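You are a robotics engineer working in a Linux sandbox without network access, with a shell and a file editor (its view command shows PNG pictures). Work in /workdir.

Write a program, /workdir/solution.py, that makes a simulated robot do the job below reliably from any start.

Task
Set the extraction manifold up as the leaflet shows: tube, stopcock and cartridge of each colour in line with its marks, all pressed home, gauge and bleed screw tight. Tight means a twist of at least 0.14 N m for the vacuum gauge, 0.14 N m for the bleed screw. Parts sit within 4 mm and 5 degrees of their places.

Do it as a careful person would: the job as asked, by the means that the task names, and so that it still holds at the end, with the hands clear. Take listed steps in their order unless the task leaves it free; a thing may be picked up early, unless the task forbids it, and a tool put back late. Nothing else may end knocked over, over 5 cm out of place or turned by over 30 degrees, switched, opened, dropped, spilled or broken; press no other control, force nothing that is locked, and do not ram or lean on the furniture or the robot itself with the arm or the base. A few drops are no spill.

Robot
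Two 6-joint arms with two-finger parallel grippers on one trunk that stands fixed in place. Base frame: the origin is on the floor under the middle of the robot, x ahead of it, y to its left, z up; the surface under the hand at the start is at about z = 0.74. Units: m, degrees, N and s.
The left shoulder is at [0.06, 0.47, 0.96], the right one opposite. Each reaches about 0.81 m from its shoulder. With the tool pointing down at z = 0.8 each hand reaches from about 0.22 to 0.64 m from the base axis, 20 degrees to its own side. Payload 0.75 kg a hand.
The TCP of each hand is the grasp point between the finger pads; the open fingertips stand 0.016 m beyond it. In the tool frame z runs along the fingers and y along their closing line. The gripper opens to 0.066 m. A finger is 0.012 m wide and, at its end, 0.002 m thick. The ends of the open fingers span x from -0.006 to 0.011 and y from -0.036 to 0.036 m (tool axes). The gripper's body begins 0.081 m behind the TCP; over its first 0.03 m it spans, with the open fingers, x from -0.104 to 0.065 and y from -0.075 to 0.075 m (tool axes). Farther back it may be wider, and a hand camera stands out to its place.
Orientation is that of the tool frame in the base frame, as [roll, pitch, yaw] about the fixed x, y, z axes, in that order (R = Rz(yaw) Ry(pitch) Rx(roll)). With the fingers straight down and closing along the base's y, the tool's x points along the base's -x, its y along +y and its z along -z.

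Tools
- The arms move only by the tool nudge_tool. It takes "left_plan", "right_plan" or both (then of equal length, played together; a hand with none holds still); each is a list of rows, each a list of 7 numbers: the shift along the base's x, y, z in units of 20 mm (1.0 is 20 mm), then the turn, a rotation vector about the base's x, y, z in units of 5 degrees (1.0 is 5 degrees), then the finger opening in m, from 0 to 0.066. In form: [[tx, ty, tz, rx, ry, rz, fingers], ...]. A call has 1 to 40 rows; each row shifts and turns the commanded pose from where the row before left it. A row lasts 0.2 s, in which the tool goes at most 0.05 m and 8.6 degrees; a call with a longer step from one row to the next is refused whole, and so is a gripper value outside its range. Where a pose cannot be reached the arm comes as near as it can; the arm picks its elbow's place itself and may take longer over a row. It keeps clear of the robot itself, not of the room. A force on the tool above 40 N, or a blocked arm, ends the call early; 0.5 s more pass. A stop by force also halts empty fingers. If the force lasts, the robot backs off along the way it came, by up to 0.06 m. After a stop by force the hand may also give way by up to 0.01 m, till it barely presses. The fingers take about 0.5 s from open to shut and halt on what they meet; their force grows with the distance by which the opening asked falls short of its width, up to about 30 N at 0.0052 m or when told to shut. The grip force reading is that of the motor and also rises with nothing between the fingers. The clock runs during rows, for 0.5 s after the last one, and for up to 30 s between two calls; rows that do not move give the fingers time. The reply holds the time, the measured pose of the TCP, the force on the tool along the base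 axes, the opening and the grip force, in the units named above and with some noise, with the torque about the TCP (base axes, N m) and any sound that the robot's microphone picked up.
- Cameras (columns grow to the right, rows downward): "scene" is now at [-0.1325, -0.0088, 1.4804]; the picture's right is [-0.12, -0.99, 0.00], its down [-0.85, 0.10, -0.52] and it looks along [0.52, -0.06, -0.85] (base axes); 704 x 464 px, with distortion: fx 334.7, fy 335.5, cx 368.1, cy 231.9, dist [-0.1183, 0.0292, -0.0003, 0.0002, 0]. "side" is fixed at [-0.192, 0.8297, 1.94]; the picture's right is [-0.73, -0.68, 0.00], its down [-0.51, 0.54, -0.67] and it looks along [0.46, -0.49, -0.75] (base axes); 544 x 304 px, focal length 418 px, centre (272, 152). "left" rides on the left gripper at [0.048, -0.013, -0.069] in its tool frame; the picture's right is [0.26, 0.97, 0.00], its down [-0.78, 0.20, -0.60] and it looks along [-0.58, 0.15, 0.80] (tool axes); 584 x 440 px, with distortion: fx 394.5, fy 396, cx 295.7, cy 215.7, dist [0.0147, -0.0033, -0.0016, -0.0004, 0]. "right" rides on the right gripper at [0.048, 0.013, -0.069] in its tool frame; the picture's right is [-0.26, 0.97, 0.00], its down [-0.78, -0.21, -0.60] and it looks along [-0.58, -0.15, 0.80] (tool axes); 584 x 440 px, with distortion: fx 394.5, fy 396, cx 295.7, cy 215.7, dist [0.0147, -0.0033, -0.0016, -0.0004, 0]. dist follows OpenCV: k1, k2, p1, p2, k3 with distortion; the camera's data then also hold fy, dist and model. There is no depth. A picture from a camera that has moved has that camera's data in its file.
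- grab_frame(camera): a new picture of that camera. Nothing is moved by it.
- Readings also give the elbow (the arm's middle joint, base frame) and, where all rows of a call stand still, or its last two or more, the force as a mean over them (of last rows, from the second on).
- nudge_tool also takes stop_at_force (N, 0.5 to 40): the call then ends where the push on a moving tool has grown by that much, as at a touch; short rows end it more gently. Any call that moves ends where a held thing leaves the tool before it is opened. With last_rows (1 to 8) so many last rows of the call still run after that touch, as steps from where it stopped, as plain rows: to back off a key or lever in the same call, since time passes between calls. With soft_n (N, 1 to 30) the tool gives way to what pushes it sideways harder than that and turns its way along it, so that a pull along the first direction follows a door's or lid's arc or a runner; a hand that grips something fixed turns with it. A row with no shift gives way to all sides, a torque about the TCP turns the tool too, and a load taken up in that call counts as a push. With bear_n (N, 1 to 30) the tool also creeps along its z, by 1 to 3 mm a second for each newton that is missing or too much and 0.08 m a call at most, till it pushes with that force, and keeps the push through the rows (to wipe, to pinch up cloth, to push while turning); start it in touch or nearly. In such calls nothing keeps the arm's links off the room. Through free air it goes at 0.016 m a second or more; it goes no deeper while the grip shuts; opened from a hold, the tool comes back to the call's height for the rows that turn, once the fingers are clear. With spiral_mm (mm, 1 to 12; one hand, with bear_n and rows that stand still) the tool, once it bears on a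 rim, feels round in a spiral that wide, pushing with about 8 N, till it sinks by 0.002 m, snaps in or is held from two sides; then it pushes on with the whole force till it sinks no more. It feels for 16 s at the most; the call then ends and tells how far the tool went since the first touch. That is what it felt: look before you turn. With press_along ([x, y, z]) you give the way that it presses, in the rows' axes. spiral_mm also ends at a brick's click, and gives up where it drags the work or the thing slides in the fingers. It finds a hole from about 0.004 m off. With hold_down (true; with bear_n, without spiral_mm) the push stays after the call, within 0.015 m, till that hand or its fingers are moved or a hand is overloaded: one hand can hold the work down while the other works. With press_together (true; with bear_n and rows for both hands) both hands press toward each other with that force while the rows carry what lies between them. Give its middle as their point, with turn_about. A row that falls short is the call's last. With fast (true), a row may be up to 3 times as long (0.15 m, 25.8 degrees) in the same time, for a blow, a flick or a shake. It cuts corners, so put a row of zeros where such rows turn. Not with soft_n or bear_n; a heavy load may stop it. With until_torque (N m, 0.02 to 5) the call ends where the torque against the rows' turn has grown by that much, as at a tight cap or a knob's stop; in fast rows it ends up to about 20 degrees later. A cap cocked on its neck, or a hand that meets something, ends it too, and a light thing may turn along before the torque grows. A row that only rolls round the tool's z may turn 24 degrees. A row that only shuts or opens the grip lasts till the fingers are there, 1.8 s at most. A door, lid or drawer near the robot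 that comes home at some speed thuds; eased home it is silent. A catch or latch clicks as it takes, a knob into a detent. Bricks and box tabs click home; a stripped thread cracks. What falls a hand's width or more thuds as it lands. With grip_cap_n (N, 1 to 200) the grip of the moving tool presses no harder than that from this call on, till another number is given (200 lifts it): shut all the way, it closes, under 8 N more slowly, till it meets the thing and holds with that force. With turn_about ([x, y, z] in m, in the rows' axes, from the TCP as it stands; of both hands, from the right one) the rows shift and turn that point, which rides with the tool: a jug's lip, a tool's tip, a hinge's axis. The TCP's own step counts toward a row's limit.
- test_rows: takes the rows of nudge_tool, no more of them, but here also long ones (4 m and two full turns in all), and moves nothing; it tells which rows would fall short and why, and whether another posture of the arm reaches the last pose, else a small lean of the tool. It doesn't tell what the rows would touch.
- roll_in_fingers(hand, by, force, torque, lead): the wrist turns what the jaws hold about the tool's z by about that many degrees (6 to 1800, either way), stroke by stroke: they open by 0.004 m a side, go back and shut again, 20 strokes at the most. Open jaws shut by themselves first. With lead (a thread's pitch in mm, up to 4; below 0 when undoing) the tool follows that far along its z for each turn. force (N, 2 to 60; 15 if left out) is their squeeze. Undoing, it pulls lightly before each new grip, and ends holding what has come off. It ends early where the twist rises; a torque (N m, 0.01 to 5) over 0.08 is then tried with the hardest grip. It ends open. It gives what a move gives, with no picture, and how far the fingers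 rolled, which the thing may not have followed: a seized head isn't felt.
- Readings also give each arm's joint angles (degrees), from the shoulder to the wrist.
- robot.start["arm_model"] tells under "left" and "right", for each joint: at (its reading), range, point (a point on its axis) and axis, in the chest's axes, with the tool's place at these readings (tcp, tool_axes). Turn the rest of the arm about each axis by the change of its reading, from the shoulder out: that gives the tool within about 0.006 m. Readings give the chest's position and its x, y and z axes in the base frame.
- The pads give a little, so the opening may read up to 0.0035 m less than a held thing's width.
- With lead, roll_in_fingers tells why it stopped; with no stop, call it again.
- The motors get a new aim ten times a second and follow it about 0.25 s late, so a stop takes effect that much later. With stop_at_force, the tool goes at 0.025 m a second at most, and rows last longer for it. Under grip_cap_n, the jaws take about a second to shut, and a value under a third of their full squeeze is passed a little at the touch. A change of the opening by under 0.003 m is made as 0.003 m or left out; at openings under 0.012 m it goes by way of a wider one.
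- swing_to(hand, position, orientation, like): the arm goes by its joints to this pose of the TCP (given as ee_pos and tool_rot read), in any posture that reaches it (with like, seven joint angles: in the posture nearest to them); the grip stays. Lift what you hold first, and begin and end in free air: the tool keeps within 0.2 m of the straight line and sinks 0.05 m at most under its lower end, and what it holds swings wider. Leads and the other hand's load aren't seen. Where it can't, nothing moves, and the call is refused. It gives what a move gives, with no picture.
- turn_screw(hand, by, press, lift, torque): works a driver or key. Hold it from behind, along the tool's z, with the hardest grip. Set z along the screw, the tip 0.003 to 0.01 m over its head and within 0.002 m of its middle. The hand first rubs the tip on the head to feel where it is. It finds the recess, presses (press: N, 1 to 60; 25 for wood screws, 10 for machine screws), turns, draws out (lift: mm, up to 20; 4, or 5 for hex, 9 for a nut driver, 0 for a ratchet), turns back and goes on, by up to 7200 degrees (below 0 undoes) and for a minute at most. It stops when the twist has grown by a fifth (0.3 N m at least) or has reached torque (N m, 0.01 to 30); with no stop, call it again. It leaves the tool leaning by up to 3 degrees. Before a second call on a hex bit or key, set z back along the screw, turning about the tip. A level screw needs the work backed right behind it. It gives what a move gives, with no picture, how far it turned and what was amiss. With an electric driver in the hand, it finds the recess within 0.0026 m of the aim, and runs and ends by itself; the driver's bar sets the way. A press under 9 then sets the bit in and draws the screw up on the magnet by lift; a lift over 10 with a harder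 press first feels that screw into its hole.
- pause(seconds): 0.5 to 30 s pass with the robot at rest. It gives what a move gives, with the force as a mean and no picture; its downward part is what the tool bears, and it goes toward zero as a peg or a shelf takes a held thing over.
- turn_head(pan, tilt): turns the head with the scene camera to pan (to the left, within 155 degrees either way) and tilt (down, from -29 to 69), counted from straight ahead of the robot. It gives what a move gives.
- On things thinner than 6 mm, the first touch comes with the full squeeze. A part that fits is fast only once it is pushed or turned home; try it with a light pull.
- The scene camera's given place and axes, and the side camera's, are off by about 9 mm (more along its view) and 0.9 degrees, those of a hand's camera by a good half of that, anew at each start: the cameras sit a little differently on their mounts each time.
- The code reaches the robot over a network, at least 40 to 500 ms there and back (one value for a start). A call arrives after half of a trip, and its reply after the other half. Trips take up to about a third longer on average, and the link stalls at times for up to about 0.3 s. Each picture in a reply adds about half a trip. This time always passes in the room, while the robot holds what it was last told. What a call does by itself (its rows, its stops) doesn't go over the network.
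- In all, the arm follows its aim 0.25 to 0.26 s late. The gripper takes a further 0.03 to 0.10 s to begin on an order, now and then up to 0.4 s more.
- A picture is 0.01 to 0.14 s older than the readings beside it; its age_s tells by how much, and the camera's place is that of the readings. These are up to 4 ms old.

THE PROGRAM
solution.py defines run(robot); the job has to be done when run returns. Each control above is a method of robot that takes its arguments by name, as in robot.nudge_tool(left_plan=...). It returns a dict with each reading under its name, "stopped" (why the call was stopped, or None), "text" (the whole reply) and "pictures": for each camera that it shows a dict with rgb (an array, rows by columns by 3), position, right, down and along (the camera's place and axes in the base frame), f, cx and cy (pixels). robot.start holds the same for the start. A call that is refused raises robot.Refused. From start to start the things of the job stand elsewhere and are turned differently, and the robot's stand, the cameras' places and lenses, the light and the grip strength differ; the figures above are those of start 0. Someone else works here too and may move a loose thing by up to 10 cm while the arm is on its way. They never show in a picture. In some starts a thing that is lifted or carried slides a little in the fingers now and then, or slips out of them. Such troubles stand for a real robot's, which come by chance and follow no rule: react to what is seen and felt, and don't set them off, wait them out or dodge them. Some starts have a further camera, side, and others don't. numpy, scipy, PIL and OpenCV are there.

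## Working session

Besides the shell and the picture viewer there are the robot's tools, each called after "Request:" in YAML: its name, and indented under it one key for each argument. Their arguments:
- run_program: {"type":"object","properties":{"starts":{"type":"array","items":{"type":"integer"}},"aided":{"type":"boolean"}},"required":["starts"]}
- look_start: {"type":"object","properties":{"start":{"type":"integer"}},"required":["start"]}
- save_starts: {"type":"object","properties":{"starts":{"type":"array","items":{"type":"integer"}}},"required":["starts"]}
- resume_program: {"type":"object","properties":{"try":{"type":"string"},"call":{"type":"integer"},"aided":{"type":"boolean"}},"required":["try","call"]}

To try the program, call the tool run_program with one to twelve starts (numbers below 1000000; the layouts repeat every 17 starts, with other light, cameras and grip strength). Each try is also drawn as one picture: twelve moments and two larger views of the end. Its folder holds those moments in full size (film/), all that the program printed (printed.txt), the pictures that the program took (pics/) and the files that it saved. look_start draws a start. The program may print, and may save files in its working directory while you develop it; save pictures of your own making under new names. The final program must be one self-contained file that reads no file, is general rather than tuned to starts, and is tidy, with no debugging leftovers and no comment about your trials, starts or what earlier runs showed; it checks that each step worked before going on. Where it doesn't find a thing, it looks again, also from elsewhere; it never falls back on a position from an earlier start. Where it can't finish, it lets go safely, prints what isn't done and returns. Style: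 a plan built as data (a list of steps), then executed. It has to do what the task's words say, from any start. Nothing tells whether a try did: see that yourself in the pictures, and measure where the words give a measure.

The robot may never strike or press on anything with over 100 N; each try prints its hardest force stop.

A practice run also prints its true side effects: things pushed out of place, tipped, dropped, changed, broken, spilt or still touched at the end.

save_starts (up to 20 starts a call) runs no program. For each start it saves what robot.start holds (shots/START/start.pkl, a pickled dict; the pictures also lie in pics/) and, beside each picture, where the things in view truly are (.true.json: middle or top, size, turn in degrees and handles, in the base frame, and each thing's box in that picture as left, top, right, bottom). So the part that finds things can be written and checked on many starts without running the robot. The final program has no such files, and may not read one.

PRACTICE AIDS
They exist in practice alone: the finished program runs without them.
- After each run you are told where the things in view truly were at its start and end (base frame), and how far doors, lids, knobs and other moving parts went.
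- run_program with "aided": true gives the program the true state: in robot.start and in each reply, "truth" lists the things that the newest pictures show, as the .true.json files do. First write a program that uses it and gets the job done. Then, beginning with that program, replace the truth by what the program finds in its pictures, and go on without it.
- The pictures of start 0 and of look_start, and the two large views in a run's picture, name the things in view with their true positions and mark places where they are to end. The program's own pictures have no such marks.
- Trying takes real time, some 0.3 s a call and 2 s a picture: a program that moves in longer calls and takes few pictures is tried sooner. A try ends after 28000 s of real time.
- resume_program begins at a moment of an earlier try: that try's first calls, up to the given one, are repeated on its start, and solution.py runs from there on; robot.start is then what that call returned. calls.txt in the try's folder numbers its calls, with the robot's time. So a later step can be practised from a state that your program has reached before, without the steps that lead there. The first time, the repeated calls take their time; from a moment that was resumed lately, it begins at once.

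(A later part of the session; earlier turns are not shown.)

```bash
cd /workdir/dev; cat p3_vision.py p4_things.py
```

```text
# ----------------------------------------------------------------------------------------------
# Pictures, and fitting models to them
# ----------------------------------------------------------------------------------------------

def tones(colours):
    """Brightness, green against red and blue against green, as logarithms."""
    logs = np.log(np.maximum(colours, 0) + 0.08)
    return np.stack([np.log(np.maximum(colours.mean(-1), 0) + 0.08),
                     logs[..., 1] - logs[..., 0], logs[..., 2] - logs[..., 1]], -1)


def bench_colour(pixels):
    """The commonest warm, bright colour among the pixels."""
    pixels = pixels.reshape(-1, 3)
    level = pixels.mean(1)
    pixels = pixels[(level > 0.55 * np.percentile(level, 90)) & (pixels.max(1) < 252)] + 1
    casts = np.log(pixels[:, 1:] / pixels[:, :2])
    counts, reds, blues = np.histogram2d(*casts.T, bins=100, range=[(-0.6, 0.4)] * 2)
    counts = cv2.GaussianBlur(counts, (0, 0), 1.2)
    peaks = np.argwhere((counts == cv2.dilate(counts, np.ones((5, 5)))) & (counts > 0.25 * counts.max()))
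    red, blue = peaks[np.argmin(peaks.sum(1))]
    near = np.hypot(casts[:, 0] - reds[red] - 0.005, casts[:, 1] - blues[blue] - 0.005) < 0.03
    return np.median(pixels[near], 0)


class Picture:
    """A picture with its lens and the camera's pose; colours are multiples of the bench's."""

    def __init__(self, data, frame=None, bench=None):
        axes = np.column_stack([data["right"], data["down"], data["along"]])
        self.frame = pose(data["position"], Rotation.from_matrix(axes).as_matrix()) if frame is None else frame
        self.focal = np.array([data["f"], data.get("fy", data["f"])])
        self.centre = np.array([data["cx"], data["cy"]])
        self.distortion = np.array(data.get("dist", np.zeros(5)), float)
        rgb = np.asarray(data["rgb"], np.float32)
        self.size = np.array(rgb.shape[1::-1])
        small = cv2.blur(rgb, (3, 3))[::3, ::3].reshape(-1, 3)
        self.bench = bench_colour(small) if bench is None else bench
        ratios = small / self.bench
        bare = (np.abs(tones(ratios)[:, 1:]).max(1) < 0.035) & (ratios.mean(1) > 0.5)
        level = np.median(ratios[bare]) if bare.mean() > 0.04 else np.percentile(ratios.mean(1), 90) / 1.1
        self.colours = (rgb / (self.bench * level)).astype(np.float32)

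    @property
    def eye(self):
        return self.frame[:3, 3]

    def project(self, points):
        """Pixels of points; those behind or far beside the camera land far outside the picture."""
        seen = (points - self.eye) @ self.frame[:3, :3]
        depth = np.maximum(seen[..., 2], 1e-6)
        x, y = np.clip(seen[..., 0] / depth, -9, 9), np.clip(seen[..., 1] / depth, -9, 9)
        k1, k2, p1, p2, k3 = self.distortion
        square = np.minimum(x * x + y * y, 2.5)
        radial = 1 + square * (k1 + square * (k2 + square * k3))
        bent = np.stack([x * radial + 2 * p1 * x * y + p2 * (square + 2 * x * x),
                         y * radial + 2 * p2 * x * y + p1 * (square + 2 * y * y)], -1)
        return bent * self.focal + self.centre - 0.5

    def rays(self, pixels):
        lens = np.array([[self.focal[0], 0, self.centre[0]], [0, self.focal[1], self.centre[1]], [0, 0, 1]])
        flat = cv2.undistortPoints(np.asarray(pixels, float).reshape(-1, 1, 2) + 0.5, lens, self.distortion)
        return unit(np.column_stack([flat[:, 0], np.ones(len(flat))])) @ self.frame[:3, :3].T

    def shows(self, pixels, margin=0):
        return ((pixels > margin) & (pixels < self.size - 1 - margin)).all(-1)

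    def sample(self, pixels, image=None):
        pixels = pixels.astype(np.float32)
        return cv2.remap(self.colours if image is None else image, pixels[..., 0], pixels[..., 1],
                         cv2.INTER_LINEAR, borderMode=cv2.BORDER_REPLICATE)


class Matches:
    """The edges of a model that should show in a picture, and where they are found in it."""

    def __init__(self, picture, model, frame, others, search):
        self.picture = picture
        points, tangents, trust, glass = model.edges(apply(inverse(frame), picture.eye))
        placed = apply(frame, points)
        pixels = picture.project(placed)
        along = picture.project(placed + tangents @ frame[:3, :3].T * MM) - pixels
        scale = np.linalg.norm(along, axis=1)
        stride = np.ceil(4.0 / (scale * EDGE_SPACING / MM + 1e-6)).clip(1, 99).astype(int)
        index = np.flatnonzero(picture.shows(pixels, 5) & (np.arange(len(points)) % stride == 0))
        self.count = 0
        if len(index):
            index, sides = self._showing(index, placed, pixels, unit(along), glass, [(model, frame)] + others)
            self.count = len(index)
        self.index, self.points, self.trust = index, points[index], trust[index]
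        self.normals = unit(along[index]) @ np.array([[0.0, 1.0], [-1.0, 0.0]])
        self.pixels = pixels[index]
        self.shifts = self.steps = np.zeros((0, 2 * search + 1))
        if self.count:
            self.shifts, self.steps = self._search(sides, glass[index], search)

    def _showing(self, index, placed, pixels, along, glass, scene):
        """Keeps the edge points that are in sight and have a clear, lone step of colour."""
        picture = self.picture
        away = placed[index] - picture.eye
        reach = np.linalg.norm(away, axis=1)
        index = index[trace(scene, picture.eye, away / reach[:, None], reach)[1] > 0.4]
        if not len(index):
            return index, None
        normals = along[index] @ np.array([[0.0, 1.0], [-1.0, 0.0]])
        probes = pixels[index, None] + np.array([-2.2, -0.5, 0.5, 2.2])[:, None] * normals[:, None]
        sides = tones(trace(scene, picture.eye, picture.rays(probes))).reshape(-1, 4, 3)
        weights = np.array([1.0, 4.0, 3.0])
        step = np.linalg.norm((sides[:, 2] - sides[:, 1]) * weights, axis=1)
        clutter = sum(np.linalg.norm((sides[:, a] - sides[:, b]) * weights, axis=1) for a, b in ((0, 1), (2, 3)))
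        keep = (step > np.where(glass[index], 0.08, 0.12)) & (clutter < 0.4 * step)
        return index[keep], sides[keep, 1:3]

    def _search(self, sides, glass, search):
        """The steps of colour along each normal: where they lie, and how like the expected one they are."""
        offsets = np.arange(-search - 4, search + 5)
        along = self.normals @ np.array([[0.0, 1.0], [-1.0, 0.0]])
        line = self.pixels[:, None] + offsets[:, None] * self.normals[:, None]
        spread = np.where(glass, 2.0, 1.0)[:, None, None] * along[:, None]
        profile = np.mean([self.picture.sample(line + k * spread) for k in (-1.5, -0.5, 0.5, 1.5)], 0)
        profile = cv2.sepFilter2D(profile, -1, np.array([0.25, 0.5, 0.25]), np.ones(1))
        shades, expected = tones(profile), sides[:, 1] - sides[:, 0]
        tint = cv2.sepFilter2D(shades[..., 1], -1, np.array([-1.0, -1.0, 0, 1.0, 1.0]), np.ones(1))
        strength = np.where(glass[:, None], (tint * np.sign(expected[:, 1:2]))[:, 1:-1],
                            np.linalg.norm(profile[:, 2:] - profile[:, :-2], axis=2))[:, 2:-2]
        before, peak, after = strength[:, :-2], strength[:, 1:-1], strength[:, 2:]
        left, right = shades[:, 2:-6], shades[:, 6:-2]
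        size = np.linalg.norm(expected[:, 1:], axis=1, keepdims=True)
        grain = 0.02 * (np.exp(-sides[..., 0].min(1, keepdims=True)) - 0.8)
        slack = np.column_stack([0.22 + 0.4 * np.abs(expected[:, 0]),
                                 0.02 + 0.4 * size + grain, 0.03 + 0.4 * size + grain])
        cost = (((right - left - 0.85 * expected[:, None]) / slack[:, None]) ** 2).sum(2)
        for seen, side in ((left, sides[:, 0]), (right, sides[:, 1])):
            vivid = np.linalg.norm(side[:, 1:], axis=1, keepdims=True)
            slack = np.array([0.6, 0.05, 0.07]) + np.array([0, 0.45, 0.45]) * (vivid + 0.3 * size + 2 * grain)
            cost += np.minimum((((seen - side[:, None]) / slack[:, None]) ** 2).sum(2), 5)
        faint = np.where(glass, 0.03, 0.05)[:, None]
        quality = np.exp(-cost / 6) * np.maximum(peak, 0) ** 2 / (peak ** 2 + faint ** 2)
        quality *= (peak >= before) & (peak > after)
        within = (0.5 * (after - before) / np.maximum(2 * peak - before - after, 1e-6)).clip(-0.5, 0.5)
        return offsets[4:-4] + within, quality

    def predict(self, frame):
        """How many pixels each edge shifts along its normal if the model stands at frame."""
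        return ((self.picture.project(apply(frame, self.points)) - self.pixels) * self.normals).sum(1)


class Fit:
    """The pose of a model that best explains the edges in a picture with other things in it.

    The pose may leave the guess by about slack = (mm along x, y, z, degrees about x, y, z), about the
    pivot and in the given axes of the model. Edges are searched for within fewer and fewer pixels.
    """

    def __init__(self, picture, model, others, guess, slack, pivot=(0, 0, 0), searches=(24, 8, 4), axes=np.eye(3)):
        self.guess, self.pivot = guess, np.asarray(pivot, float)
        root = np.kron(np.eye(2), axes) / np.r_[np.array(slack[:3]) * MM, np.radians(slack[3:])]
        self.stiffness = root @ root.T
        self.change = np.zeros(6)
        for search in searches:
            self.matches = Matches(picture, model, self.frame, others, search)
            if search > 6 and self.matches.steps.any():
                self._vote(search)
            for tolerance in np.geomspace(1.0 + search / 6, 0.7 + search / 16, 4):
                self._improve(tolerance)
        self._judge()

    def _moved(self, change):
        rotation = turn(change[3:])
        return self.guess @ pose(self.pivot + change[:3] - rotation @ self.pivot, rotation)

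    @property
    def frame(self):
        return self._moved(self.change)

    def _linearise(self):
        shifts = self.matches.predict(self.frame)
        moved = [self.matches.predict(self._moved(self.change + 1e-6 * axis)) for axis in np.eye(6)]
        return shifts, (np.column_stack(moved) - shifts[:, None]) / 1e-6

    def _nearest(self, shifts, tolerance):
        """For each edge, how far the likeliest step lies from it, and how good that step is."""
        errors = shifts[:, None] - self.matches.shifts
        best = np.argmax(self.matches.steps / (1 + (errors / (2 * tolerance)) ** 2), 1)[:, None]
        return np.take_along_axis(errors, best, 1)[:, 0], np.take_along_axis(self.matches.steps, best, 1)[:, 0]

    def _vote(self, search):
        """Draws poses from handfuls of steps and takes the one that the most telling edges agree with."""
        slopes, steps, trust = self._linearise()[1], self.matches.steps, self.matches.trust
        spread = np.linalg.inv(slopes.T @ (slopes * trust[:, None]) / 4 + self.stiffness)
        say = np.sqrt(((slopes @ spread) * slopes).sum(1)) * trust
        chances = (steps ** 2 * say[:, None]).ravel()
        drawn = np.random.default_rng(0).choice(chances.size, (1500, 8), p=chances / chances.sum())
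        chosen, shifts = slopes[drawn // steps.shape[1]], self.matches.shifts.ravel()[drawn][..., None]
        across = chosen.transpose(0, 2, 1) / 2
        changes = np.linalg.solve(across @ chosen + self.stiffness,
                                  across @ shifts - (self.stiffness @ self.change)[:, None])[..., 0]
        changes[0] = 0
        width = 0.8 + search / 16
        near = cv2.GaussianBlur(steps, (0, 0), width, sigmaY=0.01, borderType=cv2.BORDER_CONSTANT) * 2.5 * width
        near = np.pad(np.minimum(near, steps.max(1, keepdims=True)), ((0, 0), (1, 1)))
        columns = np.rint(changes @ slopes.T).astype(int).clip(-search - 1, search + 1) + search + 1
        strain = (((self.change + changes) @ self.stiffness) * (self.change + changes)).sum(1)
        self.change = self.change + changes[np.argmax(near[np.arange(len(say)), columns] @ say / say.sum() - 0.004 * strain)]

    def _improve(self, tolerance):
        shifts, slopes = self._linearise()
        errors, quality = self._nearest(shifts, tolerance)
        weights = quality * self.matches.trust / (1 + (errors / tolerance) ** 2) ** 2 / (2 * tolerance) ** 2
        self.information = slopes.T @ (slopes * weights[:, None]) + self.stiffness
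        self.change = self.change - np.linalg.solve(
            self.information, slopes.T @ (weights * errors) + self.stiffness @ self.change)

    def _judge(self):
        """support is the share of the expected edges that are where the model puts them, weakest the
        same for the direction with the least of it, and doubt how far the pivot may be off."""
        shifts, slopes = self._linearise()
        errors, quality = self._nearest(shifts, 1.0)
        trust = self.matches.trust
        agreed = trust * (np.abs(errors) < 1.5) * (quality > 0.12)
        expected, found = [slopes.T @ (slopes * share[:, None]) / 20 + self.stiffness for share in (trust, agreed)]
        self.support = agreed.sum() / (trust.sum() + 5)
        self.weakest = min(np.linalg.eigvals(np.linalg.solve(expected, found)).real.min(), self.support)
        self.doubt = np.sqrt(np.trace(np.linalg.inv(self.information)[:3, :3]))


def ramp(values, start, end):
    return np.clip((values - start) / (end - start), 0, 1)


def kinds_in(picture):
    """For each kind of surface, how much each pixel looks like it (0 to 1)."""
    shades = tones(cv2.GaussianBlur(picture.colours, (0, 0), 0.7))
    level, green, blue = np.exp(shades[..., 0]) - 0.08, shades[..., 1], shades[..., 2]
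    neutral = tones(np.array(LOOKS["white"][:3]))[1:] / 2
    cast = shades[..., 1:] - neutral
    vivid = ramp(np.linalg.norm(cast, axis=2), 0.15, 0.45) * ramp(level, 0.16, 0.26)
    kinds = {}
    for name in COLOURS:
        kinds[name] = vivid * ramp(unit(cast) @ unit(tones(np.array(LOOKS[name][:3]))[1:] - neutral), 0.72, 0.9)
    kinds["vivid"] = np.max([kinds[name] for name in COLOURS], 0)
    kinds["dark"] = ramp(level, 0.7, 0.5) * (1 - vivid)
    kinds["white"] = ramp(blue, 0.04, 0.09) * ramp(level, 0.75, 0.95) * (1 - vivid)
    kinds["tinted"] = ramp(green, 0.012, 0.04) * ramp(level, 0.6, 0.75) * ramp(blue - green, 0.04, 0.01) * (1 - vivid)
    kinds["bench"] = ramp(green, 0.04, 0.02) * ramp(blue, 0.08, 0.04) * ramp(level, 0.55, 0.7) * (1 - vivid)
    return {name: image.astype(np.float32) for name, image in kinds.items()}


def search_bench(picture, kinds, probes, centre, reach, yaws, cell, wanted=3, base=BENCH):
    """The likeliest poses, with scores, of a thing that stands within reach = (x, y) of the centre.

    Probes are (x, y, z in mm, kind of surface, weight) in the thing's own axes.
    """
    margin = int(np.ceil(max(np.hypot(p[0], p[1]) for p in probes) * MM / cell)) + 1
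    counts = [int(r / cell) for r in reach]
    xs, ys = [c + np.arange(-n - margin, n + margin + 1) * cell for c, n in zip(centre, counts)]
    grid = np.stack(np.meshgrid(xs, ys, indexing="ij"), -1)
    layers = {}
    for height in {p[2] for p in probes}:
        pixels = picture.project(np.dstack([grid, np.full(grid.shape[:2], base + height * MM)]))
        for kind in {p[3] for p in probes if p[2] == height}:
            layers[height, kind] = picture.sample(pixels, kinds[kind]) * picture.shows(pixels)
    scores = np.zeros((len(yaws), 2 * counts[0] + 1, 2 * counts[1] + 1), np.float32)
    offsets = np.array([p[:3] for p in probes]) * MM
    for score, yaw in zip(scores, yaws):
        for (i, j, _), probe in zip(np.rint(apply(planar(0, 0, yaw), offsets) / cell).astype(int) + margin, probes):
            score += probe[4] * layers[probe[2], probe[3]][i:i + score.shape[0], j:j + score.shape[1]]
    scores /= sum(p[4] for p in probes if p[4] > 0)
    best = scores.max(0)
    found = []
    for _ in range(wanted):
        i, j = np.unravel_index(best.argmax(), best.shape)
        found.append((best[i, j], planar(xs[i + margin], ys[j + margin], yaws[scores[:, i, j].argmax()], base)))
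        cv2.circle(best, (int(j), int(i)), int(0.025 / cell), -9, -1)
    return found


def fingers(opening):
    """Both fingers in the tool's axes."""
    solids = []
    for side in (1, -1):
        inner = opening / MM / 2 - 0.1
        tip = [(x, side * (inner + y), 16) for x in (-1.5, 8.5) for y in (0, 1.7)]
        knee = [(x, side * (inner + y), -29) for x in (-17.6, 17.6) for y in (4.45, 21.3)]
        root = [(x, side * (inner + y), z) for x, z in ((-19, -29), (19, -27), (30, -37), (30, -60), (-28, -60))
                for y in (4, 26)]
        solids += [Hull(tip + knee, "finger"), Hull(root, "finger", 0)]
    return Model(solids)


# ----------------------------------------------------------------------------------------------
# The things on the bench (sizes in mm; each has its origin under its middle)
# ----------------------------------------------------------------------------------------------

Part = namedtuple("Part", "kind colour")
GAUGE, BLEED = Part("gauge", "black"), Part("bleed screw", "brass")
PORT_PITCH, RACK_PITCH = 34, 37
THREAD_X, THREAD_START, THREAD_END = 116, 48.5, 42.3
SEATS = {"tube": 4, "gauge": THREAD_START, "bleed screw": THREAD_START, "stopcock": 42, "cartridge": 70}
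BANDS = {"tube": 62, "cartridge": 59, "stopcock": 17}
TANK_FLOOR, TANK_RIM, LID_LEGS, LID_TOP, CARRIER_TOP = 6, 95, 28, 50, 52
STACKING = {"tank": 0.0, "carrier": TANK_FLOOR * MM, "lid": (TANK_RIM - LID_LEGS) * MM}


def part_solids(part, x=0, z=0):
    """The solids of a small part whose lowest point is at x, z. What stands high on the lid is no guide
    to the lid's pose."""
    def ring(diameter, bottom, top, look, trust=1.0):
        return Cylinder(x, 0, diameter, z + bottom, z + top, look, trust * (z <= SEATS["stopcock"]))

    if part.kind == "tube":
        return [ring(16, 4, 50, "clear", 0.5), ring(16, 50, 73.5, part.colour), ring(16, 73.5, 75, "clear", 0.2)]
    if part.kind == "cartridge":
        return [ring(4, 0, 10, "clear", 0.3), ring(16, 12, 46, "clear", 0.5), ring(16, 46, 72, part.colour),
                ring(20, 72.5, 74, "clear", 0.2)]
    if part.kind == "stopcock":
        return [ring(4, 0, 8, "white", 0.3), ring(12, 8, 26, part.colour), ring(12, 26, 36, "white"),
                box((x - 1.4, x + 1.4), (-14.6, -10.7), (z + 10.4, z + 25.5), part.colour),
                box((x - 3, x + 3), (-10.7, 0), (z + 15, z + 21), part.colour, 0)]
    if part.kind == "gauge":
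        return [ring(10, 0, 17, "brass", 0), ring(40, 17, 34, "black"), ring(37.5, 34, 35, "black"),
                ring(35.8, 35, 35, "white")]
    return [ring(10, 0, 17, "brass", 0), ring(25.6, 17, 28.3, "brass"), ring(24.6, 28.3, 29, "brass")]


class Thing:
    """Something that stands on the bench, with the small parts that it holds."""

    def __init__(self, name, size, solids, probes, walls=None):
        self.name, self.size, self.solids, self.own_probes = name, size, solids, probes
        self.walls = walls
        self.holds = {}
        self.frame = None
        self.stack = [self]
        self._models = {}

    @property
    def is_rack(self):
        return self.name.endswith("rack")

    @property
    def bulk(self):
        """What a hand must keep clear of."""
        return self.walls or self.model

    def outline(self, margin=0.0):
        """The corners of its footprint, in its own axes."""
        half = np.array(self.size[:2]) * MM / 2 + margin
        return np.array([(x * half[0], y * half[1], 0) for x, y in ((1, 1), (-1, 1), (-1, -1), (1, -1))])

    @property
    def model(self):
        key = frozenset(self.holds.items())
        if key not in self._models:
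            parts = [solid for part, seat in self.holds.items() for solid in part_solids(part, *seat)]
            self._models[key] = Model(self.solids + parts)
        return self._models[key]

    @property
    def probes(self):
        """Points of the thing, with the kind of surface that shows there."""
        marks = {kind: (height, "vivid") for kind, height in BANDS.items()}
        marks.update({"gauge": (35, "white"), "bleed screw": (27, "yellow")})
        return self.own_probes + [(x, 0, z + marks[part.kind][0], marks[part.kind][1], 2)
                                  for part, (x, z) in self.holds.items()]

    def move_to(self, frame):
        """Moves it on the map, with all that it stands on or that stands on it."""
        change = frame @ inverse(self.frame)
        for thing in self.stack:
            moved = change @ thing.frame
            thing.frame = planar(*moved[:2, 3], yaw_of(moved), thing.frame[2, 3])

    @contextmanager
    def lacking(self, part):
        """Leaves one part out for a while."""
        holds, self.holds = self.holds, {other: seat for other, seat in self.holds.items() if other != part}
        try:
            yield
        finally:
            self.holds = holds

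    def seat(self, part):
        x, z = self.holds[part]
        return pose((x * MM, 0, z * MM))


def grid(xs, ys, zs, kind, weight=1.0):
    return [(x, y, z, kind, weight) for x in xs for y in ys for z in zs]


def make_tank():
    """Each glass surface tints what lies behind it, so the tank is made of thin sheets."""
    def sheet(level):
        return level - 0.05, level

    solids = [box(279.4, 77.4, (-2, TANK_RIM), "glass edges"), box(268.4, 66, (7, TANK_RIM), "glass edges"),
              box(268.4, 66, sheet(7), "glass", 0)]
    for side in (1, -1):
        for x, y, bottom in ((139.7, 38.7, -2), (134.2, 33, 7)):
            solids += [box(2 * x, sheet(side * y), (bottom, TANK_RIM), "glass", 0),
                       box(sheet(side * x), 2 * y, (bottom, TANK_RIM), "glass", 0)]
        solids += [box(279.4, (side * 33, side * 38.7), sheet(TANK_RIM), "glass", 0),
                   box((side * 134.2, side * 139.7), 66, sheet(TANK_RIM), "glass", 0)]
    probes = grid((-132, -90, -45, 0, 45, 90, 132), (-33, 33), (8, 48, 87), "tinted")
    walls = [box(280, (side * 33, side * 39), (0, TANK_RIM), "glass", 0) for side in (1, -1)]
    walls += [box((side * 134, side * 140), 78, (0, TANK_RIM), "glass", 0) for side in (1, -1)]
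    return Thing("tank", (280, 78, TANK_RIM), solids, probes, Model(walls))


def make_carrier():
    solids = [box(265, 62, (0, 4), "white"), box(244, 38, (47, CARRIER_TOP), "white"),
              box(170, 32, (4, 20), "grey", 0)]
    solids += [Cylinder(side * 108, 0, 14, 4, 84, "white") for side in (1, -1)]
    probes = grid((-112, -88, -51, -17, 17, 51, 88, 112), (-13, 0, 13), (CARRIER_TOP,), "white", 0.4)
    probes += grid((-125, 125), (-24, 24), (4,), "white", 0.5)
    for index, colour in enumerate(COLOURS):
        x = (index - 2) * PORT_PITCH
        solids += [Cylinder(x, 0, 17.5, CARRIER_TOP, CARRIER_TOP, "grey", 0.4),
                   box((x - 9, x + 9), (-19.1, -11.5), (47, CARRIER_TOP + 0.1), colour)]
        probes += [(x, -15, CARRIER_TOP, colour, 2), (x, 0, CARRIER_TOP, "dark", 0.6)]
    return Thing("carrier", (265, 62, 84), solids, probes)


def make_lid():
    solids = [box(280, 78, (30, 38), "white"), box(279, 77, (LID_LEGS, 30), "black", 0),
              box(265, 26, (38, LID_TOP), "white"), box((132, 152), 6, (41, 47), "brass", 0)]
    solids += [Cylinder(x, y, 8, 1, LID_LEGS, "black", 0.5) for x in (-129, 129) for y in (-28, 28)]
    solids += [Cylinder(x, 0, 11, LID_TOP, LID_TOP, "grey", 0.5) for x in (-THREAD_X, THREAD_X)]
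    probes = grid((-130, -95, 95, 130), (-30, 30), (38,), "white") + grid((-51, -17, 17, 51), (0, 30), (44,), "white")
    for index, colour in enumerate(COLOURS):
        x = (index - 2) * PORT_PITCH
        solids += [Cylinder(x, -26, 16.8, 38, 38, colour), Cylinder(x, 0, 4.3, LID_TOP - 1.3, LID_TOP - 1.3, "dark", 2, 3)]
        probes.append((x, -26, 38, colour, 3))
    return Thing("lid", (304, 78, LID_TOP), solids, probes)


def make_leaflet():
    """A board that leans back from the front edge of its footprint."""
    board = Hull([(x, y, z) for x in (-212, 212) for y, z in ((-80, 0), (80, 257), (80, 0))], "white", 0)
    probes = []
    for share in (0.04, 0.3, 0.6, 0.96):
        y, z = 160 * share - 80, round(257 * share)
        probes += grid((-200, -140, -70, 0, 70, 140, 200), (y,), (z,), "white")
        probes += grid((-226, 226), (y,), (z,), "white", -1)
    probes += grid((-200, -100, 0, 100, 200), (-92,), (0,), "white", -1)
    probes += grid((-200, -100, 0, 100, 200), (88,), (272,), "white", -1)
    return Thing("leaflet", (424, 160, 257), [board], probes)


# For each kind of rack: its length, width and height, and how high above the bench its parts stand.
RACKS = {"tube": (190, 44, 30, 4), "cartridge": (190, 44, 34, 4), "stopcock": (190, 48, 16, 8),
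         "screw": (130, 56, 18, 10)}


def make_rack(kind, colours=COLOURS):
    length, width, height, foot = RACKS[kind]
    xs, ys = np.linspace(-1, 1, 6) * (length / 2 - 6), (6 - width / 2, width / 2 - 6)
    probes = grid(xs, ys, (3, height), "dark", 0.5)
    probes += grid((-length / 2 - 12, length / 2 + 12), (0,), (height // 2,), "dark", -1)
    rack = Thing(kind + " rack", (length, width, height), [box(length, width, (0, height), "dark")], probes)
    if kind == "screw":
        rack.holds = {BLEED: (-33, foot), GAUGE: (33, foot)}
    else:
        rack.holds = {Part(kind, colour): ((index - 2) * RACK_PITCH, foot) for index, colour in enumerate(colours)}
    return rack
```

```bash
cd /workdir/dev; cat p5_arm.py p6_bench.py
```

```text
# ----------------------------------------------------------------------------------------------
# The arms
# ----------------------------------------------------------------------------------------------

WIDEST = 0.066
# Its weight lets each joint sag below its command, and friction leaves it some play about that.
SAG = np.radians([0.0, -0.9, -0.5, 0.0, 0.1, 0.0])
PLAY = np.radians([0.14, 1.2, 0.25, 0.17, 0.3, 0.15])
SAG_DOUBT = np.radians([0.08, 0.4, 0.3, 0.3, 0.3, 0.1])
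STIFFNESS = np.degrees([3.3, 3.3, 4.9, 2.0, 2.0, 2.0])
# How much the end of a move scatters, and how far off the command may be after a call led by force.
SCATTER = np.r_[[0.7 * MM] * 3, np.radians([0.14] * 3)]
AIM_DOUBT = np.r_[[8 * MM] * 3, np.radians([1.0] * 3)]


def spin(axis, angle):
    return turn(np.eye(3)[axis] * angle)


def heading_of(tool):
    return np.degrees(np.arctan2(-tool[0, 1], tool[1, 1]))


class Linkage:
    """The geometry of an arm: waist, shoulder, elbow and a spherical wrist."""

    def __init__(self, start, side):
        model = start["arm_model"][side]
        points = np.array(model["point"])
        self.shoulder = np.array(start["chest position"]) + points[1]
        self.upper, self.fore, self.hand = np.linalg.norm(
            np.diff([points[1], points[3], points[5], model["tcp"]], axis=0), axis=1)
        self.crank = np.arccos((points[3] - points[1])[2] / self.upper) * np.sign(
            np.cross(UP, points[3] - points[1]) @ model["axis"][1]) - np.radians(model["at"][1])
        self.limits = np.radians(np.delete(model["range"], 2, 0))

    def tool(self, joints):
        waist = spin(2, joints[0])
        upper, fore = waist @ spin(1, joints[1] + self.crank), waist @ spin(1, joints[1] + joints[2])
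        rotation = fore @ spin(2, joints[3]) @ spin(1, joints[4]) @ spin(2, joints[5])
        return pose(self.shoulder + self.upper * upper[:, 2] + self.fore * fore[:, 2] + self.hand * rotation[:, 2],
                    rotation)

    def stretch(self, tools):
        """The wrist's distance from the shoulder, as a share of the most there can be."""
        wrists = tools[..., :3, 3] - self.hand * tools[..., :3, 2]
        return np.linalg.norm(wrists - self.shoulder, axis=-1) / (self.upper + self.fore)

    def joints(self, tool):
        x, y, z = tool[:3, 3] - self.hand * tool[:3, 2] - self.shoulder
        distance = min(np.sqrt(x * x + y * y + z * z), 0.998 * (self.upper + self.fore))
        slope = np.arctan2(np.hypot(x, y), z)
        upper = slope - np.arccos((distance ** 2 + self.upper ** 2 - self.fore ** 2) / (2 * distance * self.upper))
        fore = slope + np.arccos((distance ** 2 + self.fore ** 2 - self.upper ** 2) / (2 * distance * self.fore))
        waist = np.arctan2(y, x)
        wrist = (spin(2, waist) @ spin(1, fore)).T @ tool[:3, :3]
        return np.array([waist, upper - self.crank, fore - upper + self.crank, np.arctan2(wrist[1, 2], wrist[0, 2]),
                         np.arccos(np.clip(wrist[2, 2], -1, 1)), np.arctan2(wrist[2, 1], -wrist[2, 0])])

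    def jacobian(self, joints):
        base = self.tool(joints)
        moved = [self.tool(joints + 1e-5 * axis) for axis in np.eye(6)]
        return np.array([np.r_[m[:3, 3] - base[:3, 3], turn_vector(m[:3, :3] @ base[:3, :3].T)] for m in moved]).T / 1e-5

    def between(self, start, end, step):
        """Poses from start to end, turning the way round that the wrist allows."""
        rolled = self.joints(end) - self.joints(start)
        swing = np.degrees(rolled[0] - rolled[5])
        swing = np.radians(swing + wrap(heading_of(end) - heading_of(start) - swing))
        rest = turn_vector(spin(2, -swing) @ end[:3, :3] @ start[:3, :3].T)
        shift = end[:3, 3] - start[:3, 3]
        count = int(max(np.linalg.norm(shift), 0.27 * np.hypot(swing, np.linalg.norm(rest))) / step) + 1
        return [pose(start[:3, 3] + t * shift, spin(2, t * swing) @ turn(t * rest) @ start[:3, :3])
                for t in np.arange(1, count + 1) / count]


class Arm:
    """Moves one arm to poses. Its joints stand off their readings by offsets, and its shoulder off its
    given place by a shift. A Kalman filter follows the sag and the play of the joints, and the error in
    what it takes the standing command to be."""

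    def __init__(self, robot, side):
        self.robot, self.side = robot, side
        self.linkage = Linkage(robot.start, side)
        self.offsets, self.shift, self.snapped = np.zeros(6), np.zeros(3), False
        self.drags = []
        self.note(robot.start)
        self.opening, self.sag, self.play = WIDEST, SAG, PLAY
        self.doubt = np.diag(np.r_[SAG_DOUBT, 0.3 * PLAY, np.zeros(6)] ** 2)
        self.forget_aim()

    def note(self, reply):
        rotation = Rotation.from_euler("xyz", reply[self.side + "_tool_rot"], degrees=True).as_matrix()
        self.joints = self.linkage.joints(pose(reply[self.side + "_ee_pos"] + self.shift, rotation)) + self.offsets
        self.tool = self.linkage.tool(self.joints)
        self.width, self.reply = reply[self.side + "_grip_width"], reply
        self.listen(reply)
        return reply

    def listen(self, reply):
        self.snapped = self.snapped or "snap" in reply.get("text", "")

    def correct(self, offsets, shift):
        self.sag = self.sag - (offsets - self.offsets)
        self.linkage.shoulder = self.linkage.shoulder + shift - self.shift
        self.aim = pose(shift - self.shift) @ self.aim
        self.offsets, self.shift = offsets, shift
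        self.note(self.reply)

    def forget_aim(self):
        """For when the robot has moved its command by itself."""
        self.aim = self.linkage.tool(self.joints + self.sag)
        self.doubt[12:], self.doubt[:, 12:] = 0, 0
        self.doubt[12:, 12:] = np.diag(AIM_DOUBT ** 2)

    def send(self, aims, **options):
        """Commands one pose after the other; returns why the robot stopped, if it did."""
        rows = []
        for aim in aims:
            shift, swing = aim[:3, 3] - self.aim[:3, 3], turn_vector(aim[:3, :3] @ self.aim[:3, :3].T)
            parts = int(max(np.linalg.norm(shift) / 0.048, np.degrees(np.linalg.norm(swing)) / 8.3)) + 1
            rows += [[*map(float, np.r_[shift / 0.02, np.degrees(swing) / 5] / parts), self.opening]] * parts
            self.aim = aim
        for first in range(0, len(rows), 40):
            reply = self.note(self.robot.nudge_tool(**{self.side + "_plan": rows[first:first + 40]}, **options))
            if reply["stopped"]:
                self.forget_aim()
                return reply["stopped"]
        return None

    def glide(self, *targets, step=25 * MM, free=True, **options):
        """Goes through the targets on straight lines. In free air the miss at the end is learnt from."""
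        path = [self.tool]
        for target in targets:
            path += self.linkage.between(path[-1], target, step)
        began, last, way, aims = self.joints, self.joints, np.zeros(6), []
        for joints in map(self.linkage.joints, path[1:]):
            moving = np.abs(joints - last) > np.radians(0.06)
            way = np.where(moving, np.sign(joints - last), way)
            if not aims:
                aims.append(self.linkage.tool(last + self.sag + 0.8 * way * self.play))
            last = np.where(moving, joints, last)
            aims.append(self.linkage.tool(last + self.sag + way * self.play))
        stopped = self.send(aims + aims[-1:], **options)
        change = min(np.abs(self.joints - began).max() / np.radians(40), 1)
        self.doubt[:12, :12] += np.diag(np.r_[SAG_DOUBT, 0.2 * PLAY] ** 2) * (change ** 2 + 0.003)
        self.drags += [self.support] * free
        if free and not stopped and not self.resting:
            moved = self.joints - began
            self._learn(np.where(way, way, np.sign(moved) * (np.abs(moved) > np.radians(0.2))))
        return stopped

    @property
    def support(self):
        return self.reply[self.side + "_contact_force"][2]

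    @property
    def resting(self):
        """Whether more than the friction of its joints holds the hand up."""
        return self.support > 5 + max(5, np.percentile(self.drags, 80))

    def _learn(self, way):
        """A joint that has just moved stands at one end of its play."""
        known, to_joints = way != 0, np.linalg.inv(self.linkage.jacobian(self.joints))
        slopes = np.hstack([np.eye(6), np.diag(way), -to_joints])[known]
        surprise = (self.linkage.joints(self.aim) - self.joints - self.sag - way * self.play)[known]
        noise = (to_joints * SCATTER ** 2) @ to_joints.T + np.eye(6) * np.radians(0.07) ** 2
        gain = self.doubt @ slopes.T @ np.linalg.inv(slopes @ self.doubt @ slopes.T + noise[np.ix_(known, known)])
        sag, play, shift, swing = np.split(gain @ surprise, [6, 12, 15])
        self.doubt = self.doubt - gain @ slopes @ self.doubt
        self.sag, self.play = self.sag + sag, np.clip(self.play + play, 0.2 * PLAY, 3 * PLAY)
        self.aim = pose(self.aim[:3, 3] + shift, turn(swing) @ self.aim[:3, :3])

    def miss(self, target, point=(0, 0, 0)):
        """How far a point of the tool is from where the target puts it; height counts half, and a
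        degree as a millimetre."""
        swing = np.degrees(np.linalg.norm(turn_vector(target[:3, :3] @ self.tool[:3, :3].T)))
        return max(np.linalg.norm((apply(target, point) - apply(self.tool, point)) * (1, 1, 0.5)), swing * MM)

    def go(self, *targets, within=2 * MM, step=25 * MM, point=(0, 0, 0)):
        """Glides through the targets and corrects until the last one is met."""
        for attempt in range(6):
            if attempt and (self.resting or self.miss(targets[-1], point) < within):
                break
            stopped = self.glide(*(targets[-1:] if attempt else targets), step=step)
            if stopped:
                raise Trouble(f"the {self.side} arm was stopped: {stopped}")

    def grip(self, opening, **options):
        self.opening = float(np.clip(opening, 0, WIDEST))
        self.send([self.aim], **options)

    def flex(self, force):
        """How far the joints give when the tool pushes straight down with a force."""
        return -force * self.linkage.jacobian(self.joints)[2] / STIFFNESS

    def push(self, tool, force):
        """Moves a little way to a pose and leans down there with a force, the shoulder leading."""
        joints = self.linkage.joints(tool)
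        way = np.sign(joints - self.joints) * (np.abs(joints - self.joints) > np.radians(0.1))
        way[1] = 1
        self.send([self.linkage.tool(joints + self.sag + way * self.play + self.flex(share * force))
                   for share in (0, 0, 0.35, 0.7, 1, 1)])

    def ease(self):
        self.send([self.linkage.tool(self.joints + self.sag - 0.3 * self.play * np.eye(6)[1])] * 2)

    def roll(self, angles, force=0.0, **options):
        """Rolls the wrist clockwise through the angles; returns whether it was stopped, and the twist it feels."""
        joints = self.linkage.joints(self.aim) + self.flex(force)
        stopped = self.send([self.linkage.tool(joints + np.eye(6)[5] * np.radians(a)) for a in angles], **options)
        return stopped, -np.dot(self.reply[self.side + "_torque"], self.tool[:3, 2])
# ----------------------------------------------------------------------------------------------
# The map of the bench
# ----------------------------------------------------------------------------------------------

MAP_CENTRE, MAP_REACH, MAP_CELL = np.array([0.5, 0.0]), np.array([0.4, 0.75]), 5 * MM


def silhouette(picture, thing, grow):
    """The pixels that a thing may cover."""
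    pixels = picture.project(apply(thing.frame, thing.model.corners)).clip(-2000, 2000)
    mask = np.zeros(picture.colours.shape[:2], np.uint8)
    cv2.fillConvexPoly(mask, cv2.convexHull(np.rint(pixels).astype(np.int32)), 1)
    return cv2.dilate(mask, np.ones((2 * grow + 1, 2 * grow + 1))) > 0


class Bench:
    """Where the things stand, and on which cells of the map there is ground for them."""

    def __init__(self, robot):
        self.robot = robot
        self.tank, self.carrier, self.lid, self.leaflet = make_tank(), make_carrier(), make_lid(), make_leaflet()
        self.racks, self.ground = [], None

    @property
    def things(self):
        """All that is not in a hand."""
        return [t for t in (self.tank, self.carrier, self.lid, *self.racks, self.leaflet) if t.frame is not None]

    def picture(self):
        return Picture(self.robot.grab_frame(camera="scene")["pictures"]["scene"])

    def survey(self):
        """Finds all things in the scene camera's picture; returns those that it doesn't find."""
        picture, self.racks = self.picture(), [make_rack(kind) for kind in RACKS]
        kinds = kinds_in(picture)
        bare, missing = kinds["bench"].copy(), []
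        for group in ([self.lid], [self.tank], [self.carrier], list(self.racks), [self.leaflet]):
            while group:
                (score, frame), thing = max(((self._search(picture, kinds, t), t) for t in group), key=lambda f: f[0][0])
                group.remove(thing)
                thing.frame = frame
                if score < 0.3:
                    missing.append(thing)
                elif thing is not self.leaflet:
                    bare[silhouette(picture, thing, 3)] = 1
                    for image in kinds.values():
                        image[silhouette(picture, thing, 0)] = 0
        xs, ys = [np.arange(c - r, c + r, MAP_CELL) for c, r in zip(MAP_CENTRE, MAP_REACH)]
        pixels = picture.project(np.stack(np.meshgrid(xs, ys, [BENCH], indexing="ij"), -1)[:, :, 0])
        ground = ((picture.sample(pixels, bare) > 0.5) & picture.shows(pixels)).astype(np.uint8)
        self.ground = cv2.erode(cv2.medianBlur(ground, 3), np.ones((5, 5)))
        return missing

    def locate(self, thing):
        """Looks round the place of a thing with the scene camera, and follows it on the map if it has moved."""
        picture = self.picture()
        kinds = kinds_in(picture)
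        for other in self.things:
            if other not in thing.stack + [self.leaflet, self.tank]:
                for image in kinds.values():
                    image[silhouette(picture, other, 0)] = 0
        score, frame = search_bench(picture, kinds, thing.probes, thing.frame[:2, 3], (0.14, 0.14),
                                    yaw_of(thing.frame) + np.arange(-40, 41, 2), 3 * MM, 1, thing.frame[2, 3])[0]
        log('LOCATE', thing.name, score, fmt(frame))  #D
        if score > 0.3 and np.linalg.norm(apply(frame, thing.outline()) - apply(thing.frame, thing.outline()), axis=1).max() > 0.025:
            thing.move_to(frame)

    def _search(self, picture, kinds, thing):
        if thing is self.leaflet:
            return search_bench(picture, kinds, thing.probes, (0.8, 0), (0.2, 0.4), np.arange(-120, -59, 3), 6 * MM, 1)[0]
        yaws = np.arange(0, 360, 4) if thing in (self.lid, self.carrier) else np.arange(-180, 0, 4)
        score, frame = search_bench(picture, kinds, thing.probes, (0.48, 0), (0.3, 0.58), yaws, 4 * MM, 1)[0]
        return search_bench(picture, kinds, thing.probes, frame[:2, 3], (0.01, 0.01),
                            yaw_of(frame) + np.arange(-5, 6), 1.5 * MM, 1)[0]
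```

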